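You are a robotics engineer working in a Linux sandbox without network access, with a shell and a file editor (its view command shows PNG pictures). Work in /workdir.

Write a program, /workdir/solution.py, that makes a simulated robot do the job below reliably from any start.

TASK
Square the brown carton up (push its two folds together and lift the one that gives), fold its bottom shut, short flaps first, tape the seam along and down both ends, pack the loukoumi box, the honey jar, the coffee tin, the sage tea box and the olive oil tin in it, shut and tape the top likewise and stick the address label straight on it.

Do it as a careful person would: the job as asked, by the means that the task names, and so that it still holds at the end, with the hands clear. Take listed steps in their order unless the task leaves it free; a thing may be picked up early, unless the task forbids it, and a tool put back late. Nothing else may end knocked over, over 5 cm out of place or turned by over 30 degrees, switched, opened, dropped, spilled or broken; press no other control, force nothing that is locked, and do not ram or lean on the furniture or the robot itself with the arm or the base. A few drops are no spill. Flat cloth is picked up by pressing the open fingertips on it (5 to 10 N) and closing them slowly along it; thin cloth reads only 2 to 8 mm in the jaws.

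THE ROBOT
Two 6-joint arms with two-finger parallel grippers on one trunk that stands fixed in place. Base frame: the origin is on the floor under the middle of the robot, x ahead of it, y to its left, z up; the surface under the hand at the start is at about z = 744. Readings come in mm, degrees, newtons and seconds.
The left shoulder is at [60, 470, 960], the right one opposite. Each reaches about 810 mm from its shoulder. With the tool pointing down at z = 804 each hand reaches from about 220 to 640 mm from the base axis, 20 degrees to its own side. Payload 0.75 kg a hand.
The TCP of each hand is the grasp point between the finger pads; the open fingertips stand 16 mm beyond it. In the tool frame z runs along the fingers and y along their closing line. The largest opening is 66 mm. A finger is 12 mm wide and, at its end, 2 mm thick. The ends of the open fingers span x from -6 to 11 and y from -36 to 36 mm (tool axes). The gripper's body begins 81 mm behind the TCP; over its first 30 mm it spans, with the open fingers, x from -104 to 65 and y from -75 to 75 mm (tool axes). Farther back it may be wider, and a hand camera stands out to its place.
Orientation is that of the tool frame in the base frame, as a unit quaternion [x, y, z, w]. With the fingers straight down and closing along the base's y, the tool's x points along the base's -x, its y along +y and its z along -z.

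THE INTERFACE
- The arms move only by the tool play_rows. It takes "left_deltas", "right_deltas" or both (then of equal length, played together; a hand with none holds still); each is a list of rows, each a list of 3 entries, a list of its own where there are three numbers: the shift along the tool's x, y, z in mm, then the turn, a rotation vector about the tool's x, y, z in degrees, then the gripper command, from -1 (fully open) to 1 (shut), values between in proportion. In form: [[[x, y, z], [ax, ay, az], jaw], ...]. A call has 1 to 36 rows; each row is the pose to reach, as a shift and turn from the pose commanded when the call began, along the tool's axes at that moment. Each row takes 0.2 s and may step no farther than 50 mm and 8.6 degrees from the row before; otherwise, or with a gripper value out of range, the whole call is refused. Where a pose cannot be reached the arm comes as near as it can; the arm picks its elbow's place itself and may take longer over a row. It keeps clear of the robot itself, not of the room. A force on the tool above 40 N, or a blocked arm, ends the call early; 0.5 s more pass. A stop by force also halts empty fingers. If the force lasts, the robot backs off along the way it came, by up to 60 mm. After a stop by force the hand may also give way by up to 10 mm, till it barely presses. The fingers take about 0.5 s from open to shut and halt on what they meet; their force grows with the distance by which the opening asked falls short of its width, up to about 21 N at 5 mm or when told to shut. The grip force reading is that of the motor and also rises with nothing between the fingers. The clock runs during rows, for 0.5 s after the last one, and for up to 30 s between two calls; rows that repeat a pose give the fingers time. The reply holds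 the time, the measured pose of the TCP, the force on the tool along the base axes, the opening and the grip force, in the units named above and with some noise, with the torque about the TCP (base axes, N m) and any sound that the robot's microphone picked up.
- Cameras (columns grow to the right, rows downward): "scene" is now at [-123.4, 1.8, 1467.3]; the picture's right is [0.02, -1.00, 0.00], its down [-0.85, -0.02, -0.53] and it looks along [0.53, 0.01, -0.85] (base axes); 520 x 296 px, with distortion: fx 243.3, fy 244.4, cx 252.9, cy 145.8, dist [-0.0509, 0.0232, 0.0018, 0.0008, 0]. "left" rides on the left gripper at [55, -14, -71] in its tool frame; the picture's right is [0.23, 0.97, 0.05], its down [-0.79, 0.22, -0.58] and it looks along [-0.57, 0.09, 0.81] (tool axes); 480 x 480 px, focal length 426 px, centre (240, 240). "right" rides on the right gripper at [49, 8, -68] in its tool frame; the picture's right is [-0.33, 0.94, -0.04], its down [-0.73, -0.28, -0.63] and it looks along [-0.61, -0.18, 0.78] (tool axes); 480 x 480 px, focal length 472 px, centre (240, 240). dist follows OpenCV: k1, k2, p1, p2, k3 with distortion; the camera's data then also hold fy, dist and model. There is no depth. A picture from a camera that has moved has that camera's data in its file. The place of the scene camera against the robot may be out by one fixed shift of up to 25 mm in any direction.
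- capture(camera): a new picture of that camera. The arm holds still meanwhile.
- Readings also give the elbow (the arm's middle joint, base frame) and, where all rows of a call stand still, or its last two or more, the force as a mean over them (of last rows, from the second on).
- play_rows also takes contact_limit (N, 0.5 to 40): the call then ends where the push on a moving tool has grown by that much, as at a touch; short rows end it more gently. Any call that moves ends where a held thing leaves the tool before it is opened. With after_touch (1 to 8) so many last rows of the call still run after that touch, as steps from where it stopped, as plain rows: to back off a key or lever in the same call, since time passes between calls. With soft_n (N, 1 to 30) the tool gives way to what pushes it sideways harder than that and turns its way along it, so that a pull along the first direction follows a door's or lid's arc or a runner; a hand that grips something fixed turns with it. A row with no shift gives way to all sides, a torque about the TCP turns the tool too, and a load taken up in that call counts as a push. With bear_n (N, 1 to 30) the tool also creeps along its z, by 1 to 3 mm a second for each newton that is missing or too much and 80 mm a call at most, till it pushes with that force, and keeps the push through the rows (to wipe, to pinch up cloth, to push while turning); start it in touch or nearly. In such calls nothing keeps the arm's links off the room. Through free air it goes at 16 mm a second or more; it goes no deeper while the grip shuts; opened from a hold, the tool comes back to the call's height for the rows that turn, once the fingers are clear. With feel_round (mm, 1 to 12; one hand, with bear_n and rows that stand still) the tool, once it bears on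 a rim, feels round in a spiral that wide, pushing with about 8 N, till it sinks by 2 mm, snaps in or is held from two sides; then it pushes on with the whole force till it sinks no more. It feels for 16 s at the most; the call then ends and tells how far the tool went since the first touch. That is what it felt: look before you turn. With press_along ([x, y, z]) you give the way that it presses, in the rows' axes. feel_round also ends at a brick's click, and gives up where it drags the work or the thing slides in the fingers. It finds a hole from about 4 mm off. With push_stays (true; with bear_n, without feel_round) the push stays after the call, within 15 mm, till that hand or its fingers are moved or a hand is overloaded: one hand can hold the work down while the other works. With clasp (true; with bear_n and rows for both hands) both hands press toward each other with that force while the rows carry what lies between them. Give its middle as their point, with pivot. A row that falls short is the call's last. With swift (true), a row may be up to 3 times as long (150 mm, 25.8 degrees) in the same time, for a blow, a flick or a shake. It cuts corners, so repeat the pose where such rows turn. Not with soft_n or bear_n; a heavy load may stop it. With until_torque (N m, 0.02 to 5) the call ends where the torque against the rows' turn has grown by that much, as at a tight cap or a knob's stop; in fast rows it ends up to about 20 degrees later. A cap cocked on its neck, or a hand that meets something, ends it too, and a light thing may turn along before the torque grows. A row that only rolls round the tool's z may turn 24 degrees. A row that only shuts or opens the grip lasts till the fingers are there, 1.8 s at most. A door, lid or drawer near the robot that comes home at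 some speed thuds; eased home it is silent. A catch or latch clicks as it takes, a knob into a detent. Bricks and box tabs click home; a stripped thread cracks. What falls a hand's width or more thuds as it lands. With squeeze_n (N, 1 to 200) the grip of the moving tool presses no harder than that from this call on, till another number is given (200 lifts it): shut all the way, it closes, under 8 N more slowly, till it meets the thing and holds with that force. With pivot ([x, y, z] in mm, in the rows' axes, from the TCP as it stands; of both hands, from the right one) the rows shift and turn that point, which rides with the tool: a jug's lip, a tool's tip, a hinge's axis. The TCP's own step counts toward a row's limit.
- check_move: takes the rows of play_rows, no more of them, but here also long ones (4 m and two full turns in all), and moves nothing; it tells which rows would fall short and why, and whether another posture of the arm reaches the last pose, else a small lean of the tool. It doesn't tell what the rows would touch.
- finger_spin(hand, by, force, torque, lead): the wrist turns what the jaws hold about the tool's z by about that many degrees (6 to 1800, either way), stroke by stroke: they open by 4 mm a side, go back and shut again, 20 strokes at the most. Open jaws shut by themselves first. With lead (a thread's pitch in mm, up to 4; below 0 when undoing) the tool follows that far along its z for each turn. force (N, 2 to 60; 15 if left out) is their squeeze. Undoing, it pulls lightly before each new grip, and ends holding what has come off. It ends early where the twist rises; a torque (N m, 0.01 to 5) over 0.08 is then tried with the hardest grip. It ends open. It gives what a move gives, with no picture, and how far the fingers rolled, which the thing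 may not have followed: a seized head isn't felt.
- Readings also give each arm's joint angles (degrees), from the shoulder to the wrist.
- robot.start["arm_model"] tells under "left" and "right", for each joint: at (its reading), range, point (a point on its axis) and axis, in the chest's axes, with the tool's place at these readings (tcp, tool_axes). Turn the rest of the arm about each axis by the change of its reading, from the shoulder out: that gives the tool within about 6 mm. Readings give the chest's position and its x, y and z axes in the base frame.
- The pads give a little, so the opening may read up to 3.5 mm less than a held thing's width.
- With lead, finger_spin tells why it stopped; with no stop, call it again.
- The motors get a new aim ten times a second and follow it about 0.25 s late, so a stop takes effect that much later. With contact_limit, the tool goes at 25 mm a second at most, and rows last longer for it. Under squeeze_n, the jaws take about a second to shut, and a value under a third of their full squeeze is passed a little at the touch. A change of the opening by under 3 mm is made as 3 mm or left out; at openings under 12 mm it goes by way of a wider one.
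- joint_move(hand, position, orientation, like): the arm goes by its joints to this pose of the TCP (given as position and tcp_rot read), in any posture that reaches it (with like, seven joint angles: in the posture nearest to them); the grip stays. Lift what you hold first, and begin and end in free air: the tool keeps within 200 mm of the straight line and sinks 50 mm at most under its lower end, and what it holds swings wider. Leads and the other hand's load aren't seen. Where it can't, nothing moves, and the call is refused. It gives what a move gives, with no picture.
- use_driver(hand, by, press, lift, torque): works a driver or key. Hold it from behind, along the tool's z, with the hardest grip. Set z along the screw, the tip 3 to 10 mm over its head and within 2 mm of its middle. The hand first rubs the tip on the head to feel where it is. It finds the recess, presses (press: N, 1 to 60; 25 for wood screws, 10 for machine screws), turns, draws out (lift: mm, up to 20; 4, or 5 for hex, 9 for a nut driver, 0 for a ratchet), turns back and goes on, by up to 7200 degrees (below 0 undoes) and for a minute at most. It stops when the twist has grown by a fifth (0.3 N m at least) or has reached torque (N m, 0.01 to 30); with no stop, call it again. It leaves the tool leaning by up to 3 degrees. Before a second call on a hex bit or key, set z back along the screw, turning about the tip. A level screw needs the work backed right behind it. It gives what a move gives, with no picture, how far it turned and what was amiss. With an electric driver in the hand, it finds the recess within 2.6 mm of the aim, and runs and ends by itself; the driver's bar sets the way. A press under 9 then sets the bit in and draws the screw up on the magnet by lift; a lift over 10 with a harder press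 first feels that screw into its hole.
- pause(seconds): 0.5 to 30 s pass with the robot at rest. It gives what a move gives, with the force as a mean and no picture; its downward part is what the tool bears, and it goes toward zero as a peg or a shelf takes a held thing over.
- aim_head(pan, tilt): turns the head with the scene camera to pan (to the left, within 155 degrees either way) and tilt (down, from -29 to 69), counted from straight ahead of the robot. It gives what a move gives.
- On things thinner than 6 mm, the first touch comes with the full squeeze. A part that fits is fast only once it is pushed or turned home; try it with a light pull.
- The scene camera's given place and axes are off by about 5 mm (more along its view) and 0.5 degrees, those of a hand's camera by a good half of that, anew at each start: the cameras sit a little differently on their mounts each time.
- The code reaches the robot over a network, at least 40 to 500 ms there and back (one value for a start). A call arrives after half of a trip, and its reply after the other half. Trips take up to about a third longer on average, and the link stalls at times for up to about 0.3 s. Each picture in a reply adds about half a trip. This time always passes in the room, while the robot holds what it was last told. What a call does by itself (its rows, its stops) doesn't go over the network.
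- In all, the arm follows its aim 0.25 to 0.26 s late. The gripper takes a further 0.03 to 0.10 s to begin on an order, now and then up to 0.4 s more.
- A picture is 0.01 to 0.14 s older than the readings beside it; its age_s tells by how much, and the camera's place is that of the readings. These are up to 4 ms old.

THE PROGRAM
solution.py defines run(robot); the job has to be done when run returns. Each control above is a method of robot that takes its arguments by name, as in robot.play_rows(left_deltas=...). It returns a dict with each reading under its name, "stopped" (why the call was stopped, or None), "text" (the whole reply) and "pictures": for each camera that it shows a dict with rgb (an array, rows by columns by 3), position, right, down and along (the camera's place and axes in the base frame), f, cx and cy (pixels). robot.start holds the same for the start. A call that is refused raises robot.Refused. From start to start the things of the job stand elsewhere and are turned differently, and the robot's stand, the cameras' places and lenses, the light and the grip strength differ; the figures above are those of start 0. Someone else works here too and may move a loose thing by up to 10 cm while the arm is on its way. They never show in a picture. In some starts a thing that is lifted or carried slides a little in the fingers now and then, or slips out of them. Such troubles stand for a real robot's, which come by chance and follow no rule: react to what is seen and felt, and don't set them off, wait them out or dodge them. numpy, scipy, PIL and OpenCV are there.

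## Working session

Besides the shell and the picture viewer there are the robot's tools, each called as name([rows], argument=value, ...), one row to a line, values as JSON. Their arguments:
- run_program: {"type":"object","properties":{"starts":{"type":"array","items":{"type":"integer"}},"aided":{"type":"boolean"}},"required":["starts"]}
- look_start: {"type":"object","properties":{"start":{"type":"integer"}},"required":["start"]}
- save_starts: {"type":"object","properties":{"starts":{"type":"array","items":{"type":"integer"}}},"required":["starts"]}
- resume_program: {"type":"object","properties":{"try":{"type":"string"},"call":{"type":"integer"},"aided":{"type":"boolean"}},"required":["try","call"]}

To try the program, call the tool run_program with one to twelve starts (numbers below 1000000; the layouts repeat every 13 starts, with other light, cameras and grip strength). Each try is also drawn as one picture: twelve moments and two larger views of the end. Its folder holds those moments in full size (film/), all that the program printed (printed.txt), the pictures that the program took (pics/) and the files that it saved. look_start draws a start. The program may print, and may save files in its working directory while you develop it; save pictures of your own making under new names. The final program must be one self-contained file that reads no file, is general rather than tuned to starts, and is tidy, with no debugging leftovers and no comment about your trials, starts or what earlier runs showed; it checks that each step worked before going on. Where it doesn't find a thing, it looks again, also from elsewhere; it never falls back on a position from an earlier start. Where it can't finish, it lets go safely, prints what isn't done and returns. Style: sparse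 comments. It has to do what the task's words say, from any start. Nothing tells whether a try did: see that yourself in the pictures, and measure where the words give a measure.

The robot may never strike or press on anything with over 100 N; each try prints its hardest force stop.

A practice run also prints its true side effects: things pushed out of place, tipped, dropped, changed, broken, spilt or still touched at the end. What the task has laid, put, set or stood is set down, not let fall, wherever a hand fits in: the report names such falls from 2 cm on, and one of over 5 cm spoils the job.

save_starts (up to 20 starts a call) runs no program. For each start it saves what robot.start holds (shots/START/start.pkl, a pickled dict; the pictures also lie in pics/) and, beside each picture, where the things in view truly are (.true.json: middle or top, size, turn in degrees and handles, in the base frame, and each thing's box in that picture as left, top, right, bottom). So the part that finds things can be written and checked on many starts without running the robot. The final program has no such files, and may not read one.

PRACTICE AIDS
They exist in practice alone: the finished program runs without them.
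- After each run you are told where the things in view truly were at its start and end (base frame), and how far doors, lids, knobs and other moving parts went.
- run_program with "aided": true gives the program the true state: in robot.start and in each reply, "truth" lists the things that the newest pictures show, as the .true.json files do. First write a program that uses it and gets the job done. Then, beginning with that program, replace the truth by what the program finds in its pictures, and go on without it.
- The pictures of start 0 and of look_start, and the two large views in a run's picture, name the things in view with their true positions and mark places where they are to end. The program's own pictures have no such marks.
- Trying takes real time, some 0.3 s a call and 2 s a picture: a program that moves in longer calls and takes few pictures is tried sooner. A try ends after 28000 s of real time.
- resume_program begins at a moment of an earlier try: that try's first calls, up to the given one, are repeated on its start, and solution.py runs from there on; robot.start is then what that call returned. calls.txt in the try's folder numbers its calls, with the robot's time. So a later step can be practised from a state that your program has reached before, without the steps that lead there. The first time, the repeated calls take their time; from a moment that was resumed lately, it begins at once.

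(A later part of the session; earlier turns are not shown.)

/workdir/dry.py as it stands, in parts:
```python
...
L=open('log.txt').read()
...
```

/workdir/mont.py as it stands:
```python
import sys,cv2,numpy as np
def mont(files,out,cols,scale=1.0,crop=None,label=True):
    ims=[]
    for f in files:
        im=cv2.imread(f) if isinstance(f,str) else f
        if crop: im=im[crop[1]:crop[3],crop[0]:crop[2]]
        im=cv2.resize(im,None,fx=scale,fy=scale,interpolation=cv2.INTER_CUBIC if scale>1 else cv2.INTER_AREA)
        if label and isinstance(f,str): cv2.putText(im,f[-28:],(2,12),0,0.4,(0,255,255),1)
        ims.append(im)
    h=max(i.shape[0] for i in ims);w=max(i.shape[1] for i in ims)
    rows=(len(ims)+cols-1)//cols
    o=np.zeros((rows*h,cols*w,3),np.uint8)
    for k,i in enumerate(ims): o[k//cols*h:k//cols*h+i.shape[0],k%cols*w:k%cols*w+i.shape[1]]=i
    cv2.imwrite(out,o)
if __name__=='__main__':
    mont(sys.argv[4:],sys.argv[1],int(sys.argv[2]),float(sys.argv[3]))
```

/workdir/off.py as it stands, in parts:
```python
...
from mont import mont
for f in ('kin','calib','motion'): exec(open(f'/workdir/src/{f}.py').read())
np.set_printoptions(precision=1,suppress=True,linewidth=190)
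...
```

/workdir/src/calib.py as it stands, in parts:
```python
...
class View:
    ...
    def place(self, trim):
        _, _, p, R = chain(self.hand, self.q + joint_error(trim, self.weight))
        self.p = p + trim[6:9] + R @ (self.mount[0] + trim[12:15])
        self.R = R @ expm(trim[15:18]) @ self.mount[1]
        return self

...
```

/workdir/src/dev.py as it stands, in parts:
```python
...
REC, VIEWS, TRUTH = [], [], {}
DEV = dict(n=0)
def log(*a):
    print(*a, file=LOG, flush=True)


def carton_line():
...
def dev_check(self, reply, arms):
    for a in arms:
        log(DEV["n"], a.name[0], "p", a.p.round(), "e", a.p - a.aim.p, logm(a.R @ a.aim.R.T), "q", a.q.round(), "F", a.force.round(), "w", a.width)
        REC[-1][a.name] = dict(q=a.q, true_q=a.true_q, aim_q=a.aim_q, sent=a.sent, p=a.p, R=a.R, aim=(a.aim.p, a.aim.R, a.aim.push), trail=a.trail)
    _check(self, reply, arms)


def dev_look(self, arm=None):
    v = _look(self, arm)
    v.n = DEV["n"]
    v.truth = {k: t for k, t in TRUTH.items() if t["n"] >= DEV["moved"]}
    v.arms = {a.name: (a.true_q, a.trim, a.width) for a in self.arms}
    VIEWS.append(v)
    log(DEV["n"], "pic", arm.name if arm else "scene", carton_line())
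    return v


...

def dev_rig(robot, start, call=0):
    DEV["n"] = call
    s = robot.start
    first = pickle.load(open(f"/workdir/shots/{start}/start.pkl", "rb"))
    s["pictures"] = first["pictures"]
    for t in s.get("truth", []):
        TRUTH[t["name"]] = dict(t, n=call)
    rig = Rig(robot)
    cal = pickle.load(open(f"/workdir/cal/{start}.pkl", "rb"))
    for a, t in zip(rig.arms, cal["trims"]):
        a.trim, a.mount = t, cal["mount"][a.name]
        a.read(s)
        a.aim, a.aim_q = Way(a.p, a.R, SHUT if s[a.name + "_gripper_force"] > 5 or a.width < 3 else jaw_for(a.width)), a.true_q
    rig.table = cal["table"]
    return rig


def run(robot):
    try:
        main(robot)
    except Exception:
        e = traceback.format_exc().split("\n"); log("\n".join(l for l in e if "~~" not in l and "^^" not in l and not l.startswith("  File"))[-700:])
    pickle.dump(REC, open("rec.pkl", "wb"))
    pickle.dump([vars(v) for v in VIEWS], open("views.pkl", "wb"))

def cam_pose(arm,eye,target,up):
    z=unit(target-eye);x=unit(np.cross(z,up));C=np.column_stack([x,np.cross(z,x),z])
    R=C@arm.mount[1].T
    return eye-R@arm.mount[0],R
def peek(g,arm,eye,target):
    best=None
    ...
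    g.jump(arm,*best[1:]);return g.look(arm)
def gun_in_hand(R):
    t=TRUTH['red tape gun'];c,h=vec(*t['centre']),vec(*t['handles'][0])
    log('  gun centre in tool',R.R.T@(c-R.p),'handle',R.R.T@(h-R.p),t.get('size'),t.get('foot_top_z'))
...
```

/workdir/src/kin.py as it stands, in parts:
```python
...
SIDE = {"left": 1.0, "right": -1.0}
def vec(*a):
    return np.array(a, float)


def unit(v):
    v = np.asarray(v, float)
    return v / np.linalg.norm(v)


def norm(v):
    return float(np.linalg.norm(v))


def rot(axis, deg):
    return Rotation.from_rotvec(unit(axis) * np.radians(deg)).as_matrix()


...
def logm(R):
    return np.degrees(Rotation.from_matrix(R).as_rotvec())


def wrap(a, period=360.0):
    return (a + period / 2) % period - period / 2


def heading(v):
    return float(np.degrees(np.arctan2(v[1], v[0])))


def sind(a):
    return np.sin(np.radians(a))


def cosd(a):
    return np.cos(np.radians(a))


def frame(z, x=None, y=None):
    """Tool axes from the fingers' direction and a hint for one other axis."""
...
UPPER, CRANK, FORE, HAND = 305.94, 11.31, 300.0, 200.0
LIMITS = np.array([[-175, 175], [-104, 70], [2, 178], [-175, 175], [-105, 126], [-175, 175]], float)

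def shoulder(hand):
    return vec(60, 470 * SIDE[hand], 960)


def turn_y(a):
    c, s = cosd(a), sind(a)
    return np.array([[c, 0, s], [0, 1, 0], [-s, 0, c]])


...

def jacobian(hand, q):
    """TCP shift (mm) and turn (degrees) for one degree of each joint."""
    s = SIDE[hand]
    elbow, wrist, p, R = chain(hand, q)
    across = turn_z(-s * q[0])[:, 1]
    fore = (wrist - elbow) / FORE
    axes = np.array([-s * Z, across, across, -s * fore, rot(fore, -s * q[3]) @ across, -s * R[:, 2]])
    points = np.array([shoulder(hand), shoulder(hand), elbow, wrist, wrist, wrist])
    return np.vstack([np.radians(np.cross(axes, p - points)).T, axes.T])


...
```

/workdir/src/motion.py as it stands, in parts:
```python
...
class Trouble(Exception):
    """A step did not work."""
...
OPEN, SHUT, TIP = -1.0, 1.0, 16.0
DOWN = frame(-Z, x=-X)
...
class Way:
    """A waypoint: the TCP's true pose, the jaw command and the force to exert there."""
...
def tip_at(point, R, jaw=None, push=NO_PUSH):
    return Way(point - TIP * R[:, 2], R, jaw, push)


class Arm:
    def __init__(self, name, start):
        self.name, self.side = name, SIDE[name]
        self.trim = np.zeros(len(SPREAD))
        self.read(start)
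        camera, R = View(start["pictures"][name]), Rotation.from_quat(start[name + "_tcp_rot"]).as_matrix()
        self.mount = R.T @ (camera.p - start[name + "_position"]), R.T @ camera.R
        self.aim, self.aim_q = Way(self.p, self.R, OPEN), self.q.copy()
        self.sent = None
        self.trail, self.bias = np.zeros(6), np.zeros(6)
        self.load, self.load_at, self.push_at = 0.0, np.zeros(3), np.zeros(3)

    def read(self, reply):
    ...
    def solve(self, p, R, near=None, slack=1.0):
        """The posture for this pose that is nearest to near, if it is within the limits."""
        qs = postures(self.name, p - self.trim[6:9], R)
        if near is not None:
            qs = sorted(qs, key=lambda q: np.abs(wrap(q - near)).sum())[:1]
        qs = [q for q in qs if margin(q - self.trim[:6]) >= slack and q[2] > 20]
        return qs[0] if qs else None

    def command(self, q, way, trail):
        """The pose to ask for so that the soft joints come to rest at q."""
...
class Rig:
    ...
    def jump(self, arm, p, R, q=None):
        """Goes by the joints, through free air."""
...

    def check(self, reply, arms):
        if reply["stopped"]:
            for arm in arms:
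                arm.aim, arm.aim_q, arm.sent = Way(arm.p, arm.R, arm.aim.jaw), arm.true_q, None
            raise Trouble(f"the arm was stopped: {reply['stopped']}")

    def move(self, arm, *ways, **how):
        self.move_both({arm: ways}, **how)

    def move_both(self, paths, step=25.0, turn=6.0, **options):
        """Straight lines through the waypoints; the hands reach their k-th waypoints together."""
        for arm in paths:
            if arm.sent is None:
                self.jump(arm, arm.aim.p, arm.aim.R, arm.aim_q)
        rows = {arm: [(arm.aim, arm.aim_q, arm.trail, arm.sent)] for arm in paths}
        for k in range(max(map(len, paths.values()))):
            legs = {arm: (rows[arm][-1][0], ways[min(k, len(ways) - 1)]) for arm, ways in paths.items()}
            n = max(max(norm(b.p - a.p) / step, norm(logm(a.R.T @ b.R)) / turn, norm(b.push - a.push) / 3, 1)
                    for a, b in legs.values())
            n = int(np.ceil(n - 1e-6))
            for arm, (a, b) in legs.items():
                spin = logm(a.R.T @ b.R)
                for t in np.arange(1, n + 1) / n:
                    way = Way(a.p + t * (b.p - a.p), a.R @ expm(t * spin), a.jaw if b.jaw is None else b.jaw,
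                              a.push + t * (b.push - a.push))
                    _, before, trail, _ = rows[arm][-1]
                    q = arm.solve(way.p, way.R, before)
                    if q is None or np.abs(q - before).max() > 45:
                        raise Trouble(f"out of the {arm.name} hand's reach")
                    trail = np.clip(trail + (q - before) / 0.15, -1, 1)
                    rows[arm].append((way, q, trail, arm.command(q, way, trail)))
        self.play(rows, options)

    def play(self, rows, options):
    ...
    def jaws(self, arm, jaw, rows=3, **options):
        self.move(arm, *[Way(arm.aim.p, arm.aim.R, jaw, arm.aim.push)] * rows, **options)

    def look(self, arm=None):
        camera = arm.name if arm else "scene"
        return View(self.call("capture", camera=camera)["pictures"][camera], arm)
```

```bash
cd /workdir; python3 - <<'E'
s=open('src/kin.py').read()
i=s.index("def turn_y(a):");j=s.index("def jacobian(")
s=s[:i]+'''def plane_turn(a, i, j):
    c, s = cosd(a), sind(a)
    R = np.zeros(np.shape(a) + (3, 3))
    R[..., i, i], R[..., i, j], R[..., j, i], R[..., j, j], R[..., 3 - i - j, 3 - i - j] = c, -s, s, c, 1
    return R


def turn_y(a):
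    return plane_turn(a, 2, 0)


def turn_z(a):
    return plane_turn(a, 0, 1)


def chain(hand, q):
    """Elbow, wrist, TCP and tool axes at the six joint angles q, or at a whole array of such."""
    s, q = SIDE[hand], np.moveaxis(q, -1, 0)
    R = turn_z(-s * q[0])
    elbow = shoulder(hand) + UPPER * (R @ turn_y(q[1] + CRANK))[..., 2]
    R = R @ turn_y(q[1] + q[2])
    wrist = elbow + FORE * R[..., 2]
    R = R @ turn_z(-s * q[3]) @ turn_y(q[4]) @ turn_z(-s * q[5])
    return elbow, wrist, wrist + HAND * R[..., 2], R


def postures(hand, p, R):
    """The two elbow-up postures for a pose; out of reach, the elbow comes out straight."""
    s = SIDE[hand]
    w = p - HAND * R[..., 2] - shoulder(hand)
    d = np.linalg.norm(w, axis=-1)
    az = np.degrees(np.arctan2(w[..., 1], w[..., 0]))
    bend = np.degrees(np.arccos(np.clip((d * d - UPPER ** 2 - FORE ** 2) / (2 * UPPER * FORE), -1, 1)))
    lift = np.degrees(np.arccos(w[..., 2] / d) - np.arcsin(np.clip(FORE * sind(bend) / d, -1, 1)))
    W = np.swapaxes(turn_z(az) @ turn_y(lift + bend), -1, -2) @ R
    b = np.degrees(np.arccos(np.clip(W[..., 2, 2], -1, 1)))
    a = np.degrees(np.arctan2(W[..., 1, 2], W[..., 0, 2]))
    c = np.degrees(np.arctan2(W[..., 2, 1], -W[..., 2, 0]))
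    return np.array([np.stack([-s * az, lift - CRANK, bend + CRANK, wrap(-s * (a + k)), sign * b, wrap(-s * (c + k))], -1)
                     for k, sign in ((0, 1), (180, -1))])


def margin(q):
    return np.minimum(q - LIMITS[:, 0], LIMITS[:, 1] - q).min(-1)


'''+s[j:]
s=s.replace("[2, 178]","[20, 170]")
open('src/kin.py','w').write(s)
s=open('src/motion.py').read()
s=s.replace(" and q[2] > 20]","]")
open('src/motion.py','w').write(s)
E
cat > src/plan.py <<'E'


# ---------------------------------------------------------------- planning

class Box:
    def __init__(self, p, R, size, touch=0.0):
        """touch: how far up from their tips the fingers may meet it."""
        self.p, self.R, self.half, self.touch = np.asarray(p, float), R, np.asarray(size, float) / 2, touch


def touched(boxes, depth=15.0):
    return [Box(b.p, b.R, 2 * b.half, depth) for b in boxes]


PLATFORM = Box((-150, 0, 730), np.eye(3), (600, 1400, 200))
FINGER_LEVELS = vec(1, 8, 16, 25, 36, 48, 61, 78)
PALM = [(x, y, -86, 14) for x in (-10, 10) for y in (-62, -38, -13, 13, 38, 62)] + \
       [(x, y, z, 17) for x, z in ((-91, -112), (-72, -120)) for y in (-9, 9)] + \
       [(-48, 0, -125, 14), (-10, 0, -116, 32), (0, 0, -155, 36), (0, 0, -200, 30)]


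def hand_balls(arm, width):
    """Balls that fill the hand and its load: tool-frame centre, radius and distance from the fingertips."""
    balls = []
    for h in FINGER_LEVELS:
        r, wide = min(1 + 0.15 * h, 10), 22 if h > 70 else 6 + 0.35 * h
        balls += [(2 + x * (wide - r), y * (width / 2 + 0.1 * min(h, 61) + r), TIP - h, r, h)
                  for x in (-1, 1) for y in (-1, 1)]
    lens = arm.mount[0] - 11 * arm.mount[1][:, 2]
    rest = PALM + [(*lens, 15), (lens[0] - 20, lens[1], -86, 8)] + list(arm.held)
    return np.array(balls + [(*b, 999) for b in rest])


def arm_balls(arm, q, width):
    balls = hand_balls(arm, width)
    elbow, wrist, p, R = chain(arm.name, q)
    t = np.linspace(0.12, 1, 8)[:, None]
    elbow, wrist = elbow[..., None, :], wrist[..., None, :]
    centres = np.concatenate([p[..., None, :] + balls[:, :3] @ np.swapaxes(R, -1, -2), wrist + t * (elbow - wrist),
                              elbow + t[:6:2] * (shoulder(arm.name) - elbow)], -2)
    return centres + arm.trim[6:9], np.r_[balls[:, 3], [30] * 7, [45] * 4], np.r_[balls[:, 4], [999] * 11]


def leaning(tilt, toward, roll=0):
    """Tool axes: fingers tilted from straight down toward a heading, camera below them when not rolled."""
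    return turn_z(toward) @ turn_y(180 - tilt) @ turn_z(roll)


def back(way, by, up=0.0, jaw=None):
    return Way(way.p - by * way.R[:, 2] + up * Z, way.R, jaw)


class Planner(Rig):
    def __init__(self, robot):
        super().__init__(robot)
        self.table, self.room = None, {}
        self.random = np.random.default_rng(0)

    def other(self, arm):
        return self.left if arm is self.right else self.right

    def clearance(self, arm, q, boxes=(), width=None, mate=None):
        """The least gap between the arm at the postures q and the room, these boxes and the other arm."""
        c, r, level = arm_balls(arm, q, arm.width if width is None else width)
        c = c.astype(np.float32)
        gap = (c[..., 2] - r - self.table)[..., level > 30].min(-1)
        for b in [PLATFORM, *self.room.values(), *boxes]:
            d = np.abs((c - b.p.astype(np.float32)) @ b.R.astype(np.float32)) - b.half.astype(np.float32)
            out = np.maximum(d, 0)
            d = np.sqrt(np.einsum("...i,...i", out, out)) - r
            gap = np.minimum(gap, d[..., level > b.touch].min(-1))
        if mate is not False:
            other = self.other(arm)
            mate_q, mate_width = mate or (other.aim_q, other.width)
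            k, s, _ = arm_balls(other, mate_q, mate_width)
            c, r, k, s = c[..., 8:, :], r[8:], k[..., 8:, :].astype(np.float32), s[8:]
            d = (c * c).sum(-1)[..., None] + (k * k).sum(-1)[..., None, :] - 2 * c @ np.swapaxes(k, -1, -2)
            gap = np.minimum(gap, (np.sqrt(np.abs(d)) - s).min(-1).__sub__(r).min(-1) - 12)
        return gap

    def choose(self, arm, options, boxes=(), width=None, costs=0.0, room=15.0, least=2.0, mate=None, here=False):
        """The best of several paths of equal length, and its postures.

        boxes may hold one list for each waypoint; with here, the path goes on from the arm's present posture."""
        p, R = np.array([[w.p for w in o] for o in options]), np.array([[w.R for w in o] for o in options])
        q = postures(arm.name, p - arm.trim[6:9], R)
        run = np.concatenate([np.broadcast_to(arm.aim_q, q[:, :, :1].shape), q], 2)
        steps = np.abs(np.diff(run, axis=2)).max(-1)
        slack, bent, elbow = margin(q - arm.trim[:6]).min(-1), np.abs(q[..., 4]).min(-1), q[..., 2].min(-1)
        score = 0.5 * np.minimum(slack - 10, 0) + 0.3 * np.minimum(bent - 25, 0) + 0.3 * np.minimum(elbow - 50, 0)
        score -= costs + 0.01 * steps.sum(-1) + 0.01 * np.abs(q[..., 3]).max(-1)
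        score[(slack < 2.5) | (bent < 8) | (steps[..., 0 if here else 1:].max(-1, initial=0) > 75)] = -np.inf
        order = np.argsort(-score, axis=None)
        score, q = score.ravel(), q.reshape(-1, *q.shape[2:])
        order, best, nearest = order[np.isfinite(score[order])], (-np.inf, None), -np.inf
        for first in range(0, len(order), 40):
            batch = order[first:first + 40]
            if score[batch[0]] <= best[0]:
                break
            if len(boxes) and isinstance(boxes[0], list):
                mates = [mate and (np.atleast_2d(mate[0])[min(k, len(np.atleast_2d(mate[0])) - 1)], mate[1])
                         for k in range(len(boxes))]
                gap = np.min([self.clearance(arm, q[batch, k], b, width, mates[k]) for k, b in enumerate(boxes)], 0)
            else:
                gap = self.clearance(arm, q[batch], boxes, width, mate).min(-1)
            total = np.where(gap >= least, score[batch] + np.minimum(gap - room, 0), -np.inf)
            nearest = max(nearest, gap.max())
            if total.max() > best[0]:
                best = total.max(), batch[total.argmax()], gap[total.argmax()]
        if best[1] is None:
            raise Trouble(f"no room for the {arm.name} hand ({nearest:.0f} mm)")
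        self.rating = best[0], best[2]
        return options[best[1] % len(options)], q[best[1]]

    def route(self, arm, goal, boxes, width):
        """Postures that lead to the goal without a collision."""
        start = arm.aim_q
        ends = self.clearance(arm, np.array([start, goal]), boxes, width)

        def filled(corners):
            legs = [np.linspace(a, b, int(np.abs(b - a) @ vec(.6, .6, .5, .2, .25, .15)) + 2)[1:]
                    for a, b in zip(corners, corners[1:])]
            return np.vstack([start, *legs])

        def passable(path, room):
            if np.abs(np.diff(path[:, 3]))[np.abs(path[1:, 4]) < 10].sum() > 25:
                return False
            k = np.arange(len(path))
            need = np.minimum(room, np.minimum(ends[0] - 2 + 1.5 * k, ends[1] - 2 + 1.5 * k[::-1]))
            return all((self.clearance(arm, path[part], boxes, width) >= need[part]).all()
                       for part in (k[2::6], k[k % 6 != 2]))

        for room in (25.0, 12.0):
            tries = [[start, goal]]
            for n in range(500):
                size = self.random.uniform(0.2, 1.5)
                shift = size * (self.random.normal(size=6) * vec(15, 15, 18, 25, 30, 25) + vec(-6, -18, 0, 0, 0, 0))
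                shares = ([0.5], [0.1, 0.9], [0.15], [0.85], [0.0, 1.0])[n % 5]
                vias = [start + (goal - start) * np.clip(t + 0.2 * self.random.normal(size=6), 0, 1) + shift
                        for t in shares]
                tries.append([start, *np.clip(vias, LIMITS[:, 0] + 8, LIMITS[:, 1] - 8), goal])
            tries.sort(key=lambda c: np.linalg.norm(np.diff(c, axis=0) * vec(2, 2, 2, 1, 1, .6), axis=1).sum())
            for corners in tries:
                if passable(filled(corners), room):
                    return corners
        raise Trouble(f"no free way for the {arm.name} arm")

    def travel(self, arm, goal, boxes=(), jaw=None, pace=1.0):
        """Goes to a posture by the joints, around what is in the way."""
        self.resume(arm)
        jaw = arm.aim.jaw if jaw is None else jaw
        corners = self.route(arm, goal, boxes, max(arm.width, 33 * (1 - jaw)))
        rows = [(arm.aim, arm.aim_q, arm.trail, arm.sent)]
        for a, b in zip(corners, corners[1:]):
            _, _, p, R = chain(arm.name, np.linspace(a, b, 21))
            turn = max(norm(logm(u.T @ v)) for u, v in zip(R, R[1:]))
            n = max(20 * np.linalg.norm(np.diff(p, axis=0), axis=1).max() / 35, 20 * turn / 6.5, np.abs(b - a).max() / 9)
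            for q in np.linspace(a, b, int(n / pace) + 2)[1:]:
                _, _, p, R = chain(arm.name, q)
                way = Way(p + arm.trim[6:9], R, jaw)
                trail = np.clip(rows[-1][2] + (q - rows[-1][1]) / 0.15, -1, 1)
                rows.append((way, q, trail, arm.command(q, way, trail)))
        self.play({arm: rows}, {})
        if np.abs(arm.true_q - goal).max() > 30:
            self.jump(arm, arm.aim.p, arm.aim.R, goal)

    def approach(self, arm, options, boxes=(), jaw=None, **how):
        """Chooses a path and goes to its beginning; gives the rest of it."""
        ways, q = self.choose(arm, options, boxes, None if jaw is None else 33 * (1 - jaw), **how)
        self.travel(arm, q[0], boxes[0] if len(boxes) and isinstance(boxes[0], list) else boxes, jaw)
        return ways[1:]

    def park(self, arm, boxes=(), jaw=None):
        self.approach(arm, [[Way(vec(330, 480 * arm.side, 1040), DOWN)]], boxes, jaw)

    def peek(self, arm, eye, target, boxes=()):
        """A picture of the target from about this place."""
        options, costs = [], []
        inward = unit((shoulder(arm.name) - eye) * [1, 1, 0])
        for shift in (0, 40, 80, 130, 200):
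            for rise in (0, 50, -50):
                at = eye + shift * inward + rise * Z
                for roll in range(0, 360, 20):
                    R = frame(target - at, x=vec(.3, .9, .1)) @ turn_z(roll) @ arm.mount[1].T
                    options.append([Way(at - R @ arm.mount[0], R)])
                    costs.append(0.15 * (shift + abs(rise)))
        self.approach(arm, options, boxes, None if arm.held else OPEN, costs=np.array(costs), room=35, least=15)
        return self.look(arm)
E
cat > src/carton.py <<'E'


# ---------------------------------------------------------------- the carton

LONG, SHORT, FLAP, BOARD = 240.0, 160.0, 81.0, 4.0
FRONT, RIGHT, BACK, LEFT = range(4)
BOTTOM, TOP = -1, 1


class Carton:
    """Its axes run along the front wall, from bottom to top and toward the back wall; p is the front wall's middle."""

    def __init__(self, p, R, opening, flaps=None):
        self.p, self.R, self.opening = np.asarray(p, float), R, opening
        self.flaps = dict(flaps or {(wall, end): 0.0 for wall in range(4) for end in (BOTTOM, TOP)})

    def but(self, flaps=None, opening=None):
        return Carton(self.p, self.R, self.opening if opening is None else opening, {**self.flaps, **(flaps or {})})

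    def moved(self, middle, turn=np.eye(3)):
        return Carton(middle + turn @ (self.p - self.middle), turn @ self.R, self.opening, self.flaps)

    @property
    def across(self):
        return self.R @ vec(cosd(self.opening), 0, sind(self.opening))

    @property
    def middle(self):
        return self.p + SHORT / 2 * self.across

    def wall(self, wall):
        """The middle of a wall's inner face, the way along it, its outward normal, its length and its height."""
        a, d = self.R[:, 0], self.across
        along = (a, d, -a, -d)[wall]
        p = self.middle + (-SHORT * d, LONG * a, SHORT * d, -LONG * a)[wall] / 2
        return p, along, np.cross(self.R[:, 1], along), (LONG, SHORT)[wall % 2], (101.0, 93.0)[wall % 2]

    def flap(self, wall, end, angle=None):
        """The middle of a flap's crease, the way along the crease, the way to its edge and its outward normal."""
        p, along, out, _, height = self.wall(wall)
        f, up = self.flaps[wall, end] if angle is None else angle, end * self.R[:, 1]
        return p + BOARD / 2 * out + height / 2 * up, along, up * cosd(f) - out * sind(f), out * cosd(f) + up * sind(f)

    def boards(self):
        boards = {}
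        for wall in range(4):
            p, along, out, length, height = self.wall(wall)
            boards[wall] = Box(p + BOARD / 2 * out, np.column_stack([along, self.R[:, 1], out]), (length, height, BOARD))
            for end in (BOTTOM, TOP):
                p, along, way, out = self.flap(wall, end)
                boards[wall, end] = Box(p + FLAP / 2 * way, np.column_stack([along, way, out]),
                                        (length - 8, FLAP, BOARD))
        return boards

    def boxes(self, *touch, depth=15.0):
        return [Box(b.p, b.R, 2 * b.half, depth * (key in touch)) for key, b in self.boards().items()]
E
python3 - <<'E'
s=open('/workdir/src/motion.py').read()
s=s.replace("""        for arm in paths:
            if arm.sent is None:
                self.jump(arm, arm.aim.p, arm.aim.R, arm.aim_q)
""","""        for arm in paths:
            self.resume(arm)
""").replace("""    def check(self""","""    def resume(self, arm):
        if arm.sent is None:
            self.jump(arm, arm.aim.p, arm.aim.R, arm.aim_q)

    def check(self""").replace("        self.load, self.load_at, self.push_at = 0.0, np.zeros(3), np.zeros(3)\n","        self.load, self.load_at, self.push_at, self.held = 0.0, np.zeros(3), np.zeros(3), []\n")
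open('/workdir/src/motion.py','w').write(s)
s=open('/workdir/src/plan.py').read()
s=s.replace("(np.sqrt(np.abs(d)) - s).min(-1).__sub__(r).min(-1)","((np.sqrt(np.abs(d)) - s).min(-1) - r).min(-1)")
open('/workdir/src/plan.py','w').write(s)
s=open('/workdir/src/dev.py').read()
s=s[:s.index("def cam_pose")]+s[s.index("def gun_in_hand"):s.index("def hop")]
s=s.replace("rig = Rig(robot)","rig = globals().get('Job', Planner)(robot)").replace("def dev_rig(robot, start, call=0):","def dev_rig(robot, start, call=0, run=None):")
s=s.replace("""    rig.table = cal["table"]
""","""    rig.table = cal["table"]
    import glob
    for f in glob.glob(f"/workdir/shots/{start}/pics/*.true.json"):
        d = json.load(open(f))
        for t in (d if isinstance(d, list) else d["things"]):
            if "carton" not in t["name"] and "foot_top_z" in t:
                rig.room[t["name"]] = Box(t["centre"], turn_z(t["yaw"]), t["size"])
    if run:
        old = [r for r in pickle.load(open(f"/workdir/runs/{run:03d}_start{start}/rec.pkl", "rb")) if r["n"] <= call]
        REC.extend(old)
        for r in old:
            for a in rig.arms:
                if a.name in r:
                    d = r[a.name]
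                    a.aim, a.aim_q, a.sent, a.trail = Way(d["aim"][0], d["aim"][1], d.get("jaw", a.aim.jaw), d["aim"][2]), d["aim_q"], d["sent"], d["trail"]
                    a.load, a.load_at, a.push_at, a.held = d.get("load", (0.0, np.zeros(3), np.zeros(3), []))
""").replace("trail=a.trail)","trail=a.trail, jaw=a.aim.jaw, load=(a.load, a.load_at, a.push_at, a.held))")
s+='''
NAMES = dict(front=FRONT, right=RIGHT, back=BACK, left=LEFT)
def true_carton(guess, truth=None):
    pts, flaps, opening = {}, dict(guess.flaps), guess.opening
    for k, t in (truth or TRUTH).items():
        w = k.split()
        if w[1:2] != ["carton"] or w[-1] == "inside" or (truth is None and t["n"] < DEV["moved"]): continue
        key = FRONT if len(w) == 2 else NAMES[w[2]] if w[3] == "wall" else (NAMES[w[2]], BOTTOM if w[3] == "bottom" else TOP)
        pts[key] = vec(*t["centre"])
        if isinstance(key, tuple): flaps[key] = t["now"]
        elif key: opening = 180 - t["now"] if key == BACK else t["now"]
    if os.getcwd() == "/tmp/dry": return guess
    B = Carton(np.zeros(3), np.eye(3), opening, flaps).boards()
    m, w = np.array([B[k].p for k in pts]), np.array(list(pts.values()))
    R = Rotation.align_vectors(w - w.mean(0), m - m.mean(0))[0].as_matrix()
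    c = Carton(w.mean(0) - R @ m.mean(0), R, opening, flaps)
    c.miss = np.abs(m @ R.T + c.p - w).max()
    return c
def tell(c):
    return f"mid {c.middle.round()} yaw {heading(c.R[:,0]):.0f} up {c.R[2].round(2).tolist()} open {c.opening:.0f} B{[round(c.flaps[w,BOTTOM]) for w in range(4)]} T{[round(c.flaps[w,TOP]) for w in range(4)]}"
def see(g, c):
    g.look(); c = true_carton(c); log("   C", tell(c)); return c
_choose = Planner.choose
def dev_choose(self, arm, options, *a, **k):
    t = time.time(); w, q = _choose(self, arm, options, *a, **k)
    z = w[-1].R[:, 2]
    log("   chose", arm.name[0], "of", len(options), "score %.1f gap %.1f" % self.rating, "tilt %.0f toward %.0f" % (np.degrees(np.arccos(-z[2])), heading(z)), q[-1].round(), "%.1fs" % (time.time() - t))
    return w, q
Planner.choose = dev_choose
'''
s=s.replace('log(DEV["n"], "pic", arm.name if arm else "scene", carton_line())','log(DEV["n"], "pic", arm.name if arm else "scene")')
open('/workdir/src/dev.py','w').write(s)
E
sed -i 's|src/motion.py|src/motion.py src/plan.py src/carton.py|' mk; sed -i "s/('kin','calib','motion')/('kin','calib','motion','plan','carton')/" off.py
cat > e6.py <<'E'
def balls_of(c,way):
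    out=[]
    for b in c.boards().values():
        for i in (-1,0,1):
            for j in (-1,1): out.append((*(way.R.T@(b.p+b.R@(b.half*[i,j,0])-way.p)),2))
    return out
def main(robot):
    g=dev_rig(robot,0,54);L,R=g.arms;T=g.table
    g.room['leaflet']=Box((904,-190,880),turn_z(9),(190,420,270))
    c=see(g,Carton((469,-150,T+4),turn_z(-86),84).but({(LEFT,BOTTOM):38}))
    g.move(L,back(L.aim,60));g.park(L,c.boxes())
    p,al,way,out=c.flap(BACK,BOTTOM);a=c.R[:,0]
    opts=[[back(w,70),back(w,35),w] for s in (0,30) for h in (20,30,40,50) for y in (1,-1) for w in [tip_at(p+s*al+45*way,frame(rot(Z,h)@-way,y=y*out))]]
    g.move(R,*g.approach(R,opts,c.boxes(),OPEN),step=12);g.jaws(R,SHUT,4);c=see(g,c)
    w0=R.aim
    def W(k,m):
        M=rot(a,-k);return Way(m+M@(w0.p-c.middle),M@w0.R)
    end=vec(410,-150,T+131.5)
    g.move(R,W(0,c.middle+80*Z),step=12);R.held=balls_of(c,w0)
    g.approach(R,[[W(90,end+40*Z)]]);see(g,c)
    g.move(R,W(90,end-1*Z),step=5);g.jaws(R,OPEN);R.held=[];c=see(g,c.moved(end,rot(a,-90)));g.move(R,back(R.aim,70))
    g.park(R,c.boxes());c=see(g,c)
    g.peek(R,c.middle+vec(-100,-150,350),c.middle,c.boxes())
    g.peek(L,c.middle+vec(-100,300,250),c.middle,c.boxes())
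E
./mk e6.py; python3 dry.py 25 55; grep chose /tmp/dry/log.txt
```

```text
dry ok
   chose l of 1 score -1.5 gap 200.7 tilt 0 toward -180 [ -2. -17. 111.   0.  85.  -2.] 0.0s
   chose r of 16 score -2.2 gap 21.6 tilt 90 toward 34 [ 52.  25. 147.  18. -83.  88.] 0.0s
   chose r of 1 score -1.7 gap 38.0 tilt 30 toward 94 [ 25.  26.  64.  28.  79. 108.] 0.0s
   chose r of 1 score -1.1 gap 168.7 tilt 0 toward -180 [ -2. -17. 111.   0.  85.  -2.] 0.0s
   chose r of 270 score -0.7 gap 127.1 tilt 20 toward -57 [ 48.  -2.  77. -20. 109. -55.] 0.0s
   chose l of 270 score -0.6 gap 112.6 tilt 18 toward -51 [ 55.  11.  75.  -1.  76. -33.] 0.0s
```

resume_program(try="025_start0", call=54, aided=true)

```text
start 0: the program ran to its end; ended at 135 s after 23 calls; force stops 0; side effects: none; picture: runs/027_start0/film.png
truly, at the start (base frame, mm): loukoumi box middle [358.0, 102.0, 761.0], turned 27.0 degrees; brown carton inside top [418.0, -147.0, 828.0], turned -81.0 degrees; honey jar middle [561.0, 271.0, 775.0], turned -93.0 degrees; coffee tin middle [426.0, 236.0, 782.0], turned 5.0 degrees; sage tea box middle [335.0, 230.0, 779.0], turned -167.0 degrees; olive oil tin middle [671.0, 144.0, 782.0], turned -80.0 degrees; address label middle [486.0, 102.0, 819.0], turned -76.0 degrees; brown carton left bottom flap middle [370.0, -115.0, 753.0], turned to 0.0 degrees (shut 90.0, open 0.0); brown carton front bottom flap middle [372.0, -155.0, 746.0], turned to 0.0 degrees (shut 90.0, open 0.0); label feeder middle [511.0, 108.0, 782.0], turned -76.0 degrees; brown carton left wall middle [456.0, -101.0, 753.0], turned to 2.0 degrees (shut 90.0, open 0.0); brown carton back bottom flap middle [398.0, -313.0, 756.0], turned to 0.0 degrees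 (shut 90.0, open 0.0); brown carton left top flap middle [542.0, -87.0, 753.0], turned to 0.0 degrees (shut 90.0, open 0.0); brown carton back wall middle [488.0, -298.0, 756.0], turned to 178.0 degrees (shut 90.0, open 0.0); brown carton front top flap middle [552.0, -126.0, 746.0], turned to 0.0 degrees (shut 90.0, open 0.0); brown carton back top flap middle [578.0, -284.0, 756.0], turned to 0.0 degrees (shut 90.0, open 0.0)
truly, at the end (base frame, mm): brown carton middle [326.0, -148.0, 876.0], turned -85.0 degrees; loukoumi box middle [358.0, 102.0, 761.0], turned 27.0 degrees; brown carton inside top [407.0, -141.0, 920.0], turned -85.0 degrees; honey jar middle [561.0, 271.0, 775.0], turned -93.0 degrees; coffee tin middle [426.0, 236.0, 782.0], turned 5.0 degrees; sage tea box middle [335.0, 230.0, 779.0], turned -167.0 degrees; olive oil tin middle [671.0, 144.0, 782.0], turned -80.0 degrees; address label middle [486.0, 102.0, 819.0], turned -76.0 degrees; brown carton left bottom flap middle [397.0, -55.0, 955.0], turned to 37.3 degrees (shut 90.0, open 0.0); brown carton right bottom flap middle [417.0, -273.0, 963.0], turned to -0.0 degrees (shut 90.0, open 0.0); brown carton front bottom flap middle [324.0, -148.0, 967.0], turned to -2.9 degrees (shut 90.0, open 0.0); brown carton left wall middle [398.0, -30.0, 876.0], turned to 82.5 degrees (shut 90.0, open 0.0); brown carton back bottom flap middle [490.0, -155.0, 967.0], turned to -1.3 degrees (shut 90.0, open 0.0); brown carton right wall middle [417.0, -273.0, 876.0], turned to 82.5 degrees (shut 90.0, open 0.0); brown carton left top flap middle [398.0, -30.0, 788.0], turned to 0.0 degrees (shut 90.0, open 0.0); brown carton back wall middle [489.0, -155.0, 876.0], turned to 97.5 degrees (shut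 90.0, open 0.0)
truly, parts that move: brown carton left bottom flap turns from 90 (shut) to 0 (open) degrees: 0 at the start, 0 to 37.5 on the way, 37.3 at the end; brown carton front bottom flap turns from 90 (shut) to 0 (open) degrees: 0 at the start, -2.9 to 0 on the way, -2.9 at the end; brown carton left wall turns from 90 (shut) to 0 (open) degrees: 2 at the start, 2 to 83.8 on the way, 82.5 at the end; brown carton back bottom flap turns from 90 (shut) to 0 (open) degrees: 0 at the start, -2 to 1.1 on the way, -1.3 at the end; brown carton left top flap turns from 90 (shut) to 0 (open) degrees: 0 at the start, 0 to 0 on the way, 0 at the end; brown carton back wall turns from 90 (shut) to 0 (open) degrees: 178 at the start, 96.2 to 178 on the way, 97.5 at the end; brown carton front top flap turns from 90 (shut) to 0 (open) degrees: 0 at the start, 0 to 0.9 on the way, 0.9 at the end; brown carton back top flap turns from 90 (shut) to 0 (open) degrees: 0 at the start, 0 to 0 on the way, 0 at the end
```

```bash
cd /workdir; ./lg | grep -v " [lr] p \|pic\|chose"; python3 sheet.py last slr 1 999 7 0.5; ./lg | tail -2
```

```text
 C mid [470 -158 828] yaw -86 up [-0.0, -0.01, 1.0] open 84 B[-2, 0, -1, 38] T[0, 0, 0, 0]
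 C mid [470 -159 828] yaw -86 up [-0.0, -0.01, 1.0] open 84 B[-2, 0, -1, 38] T[0, 0, 0, 0]
 C mid [409 -151 911] yaw -85 up [0.02, -1.0, 0.01] open 83 B[-3, 0, -2, 37] T[0, 0, 0, 0]
 C mid [407 -151 876] yaw -85 up [-0.0, -1.0, -0.0] open 82 B[-3, 0, -1, 37] T[0, 0, 0, 0]
 C mid [407 -151 876] yaw -85 up [-0.0, -1.0, -0.0] open 82 B[-3, 0, -1, 37] T[0, 0, 0, 0]
7
76 l p [331 80 1074] e [-2.5 1.4 0.2] [0 -0 -0] q [55 10 76 -1 78 -29] F [-7 8 -5] w 65.7
77 pic left
```

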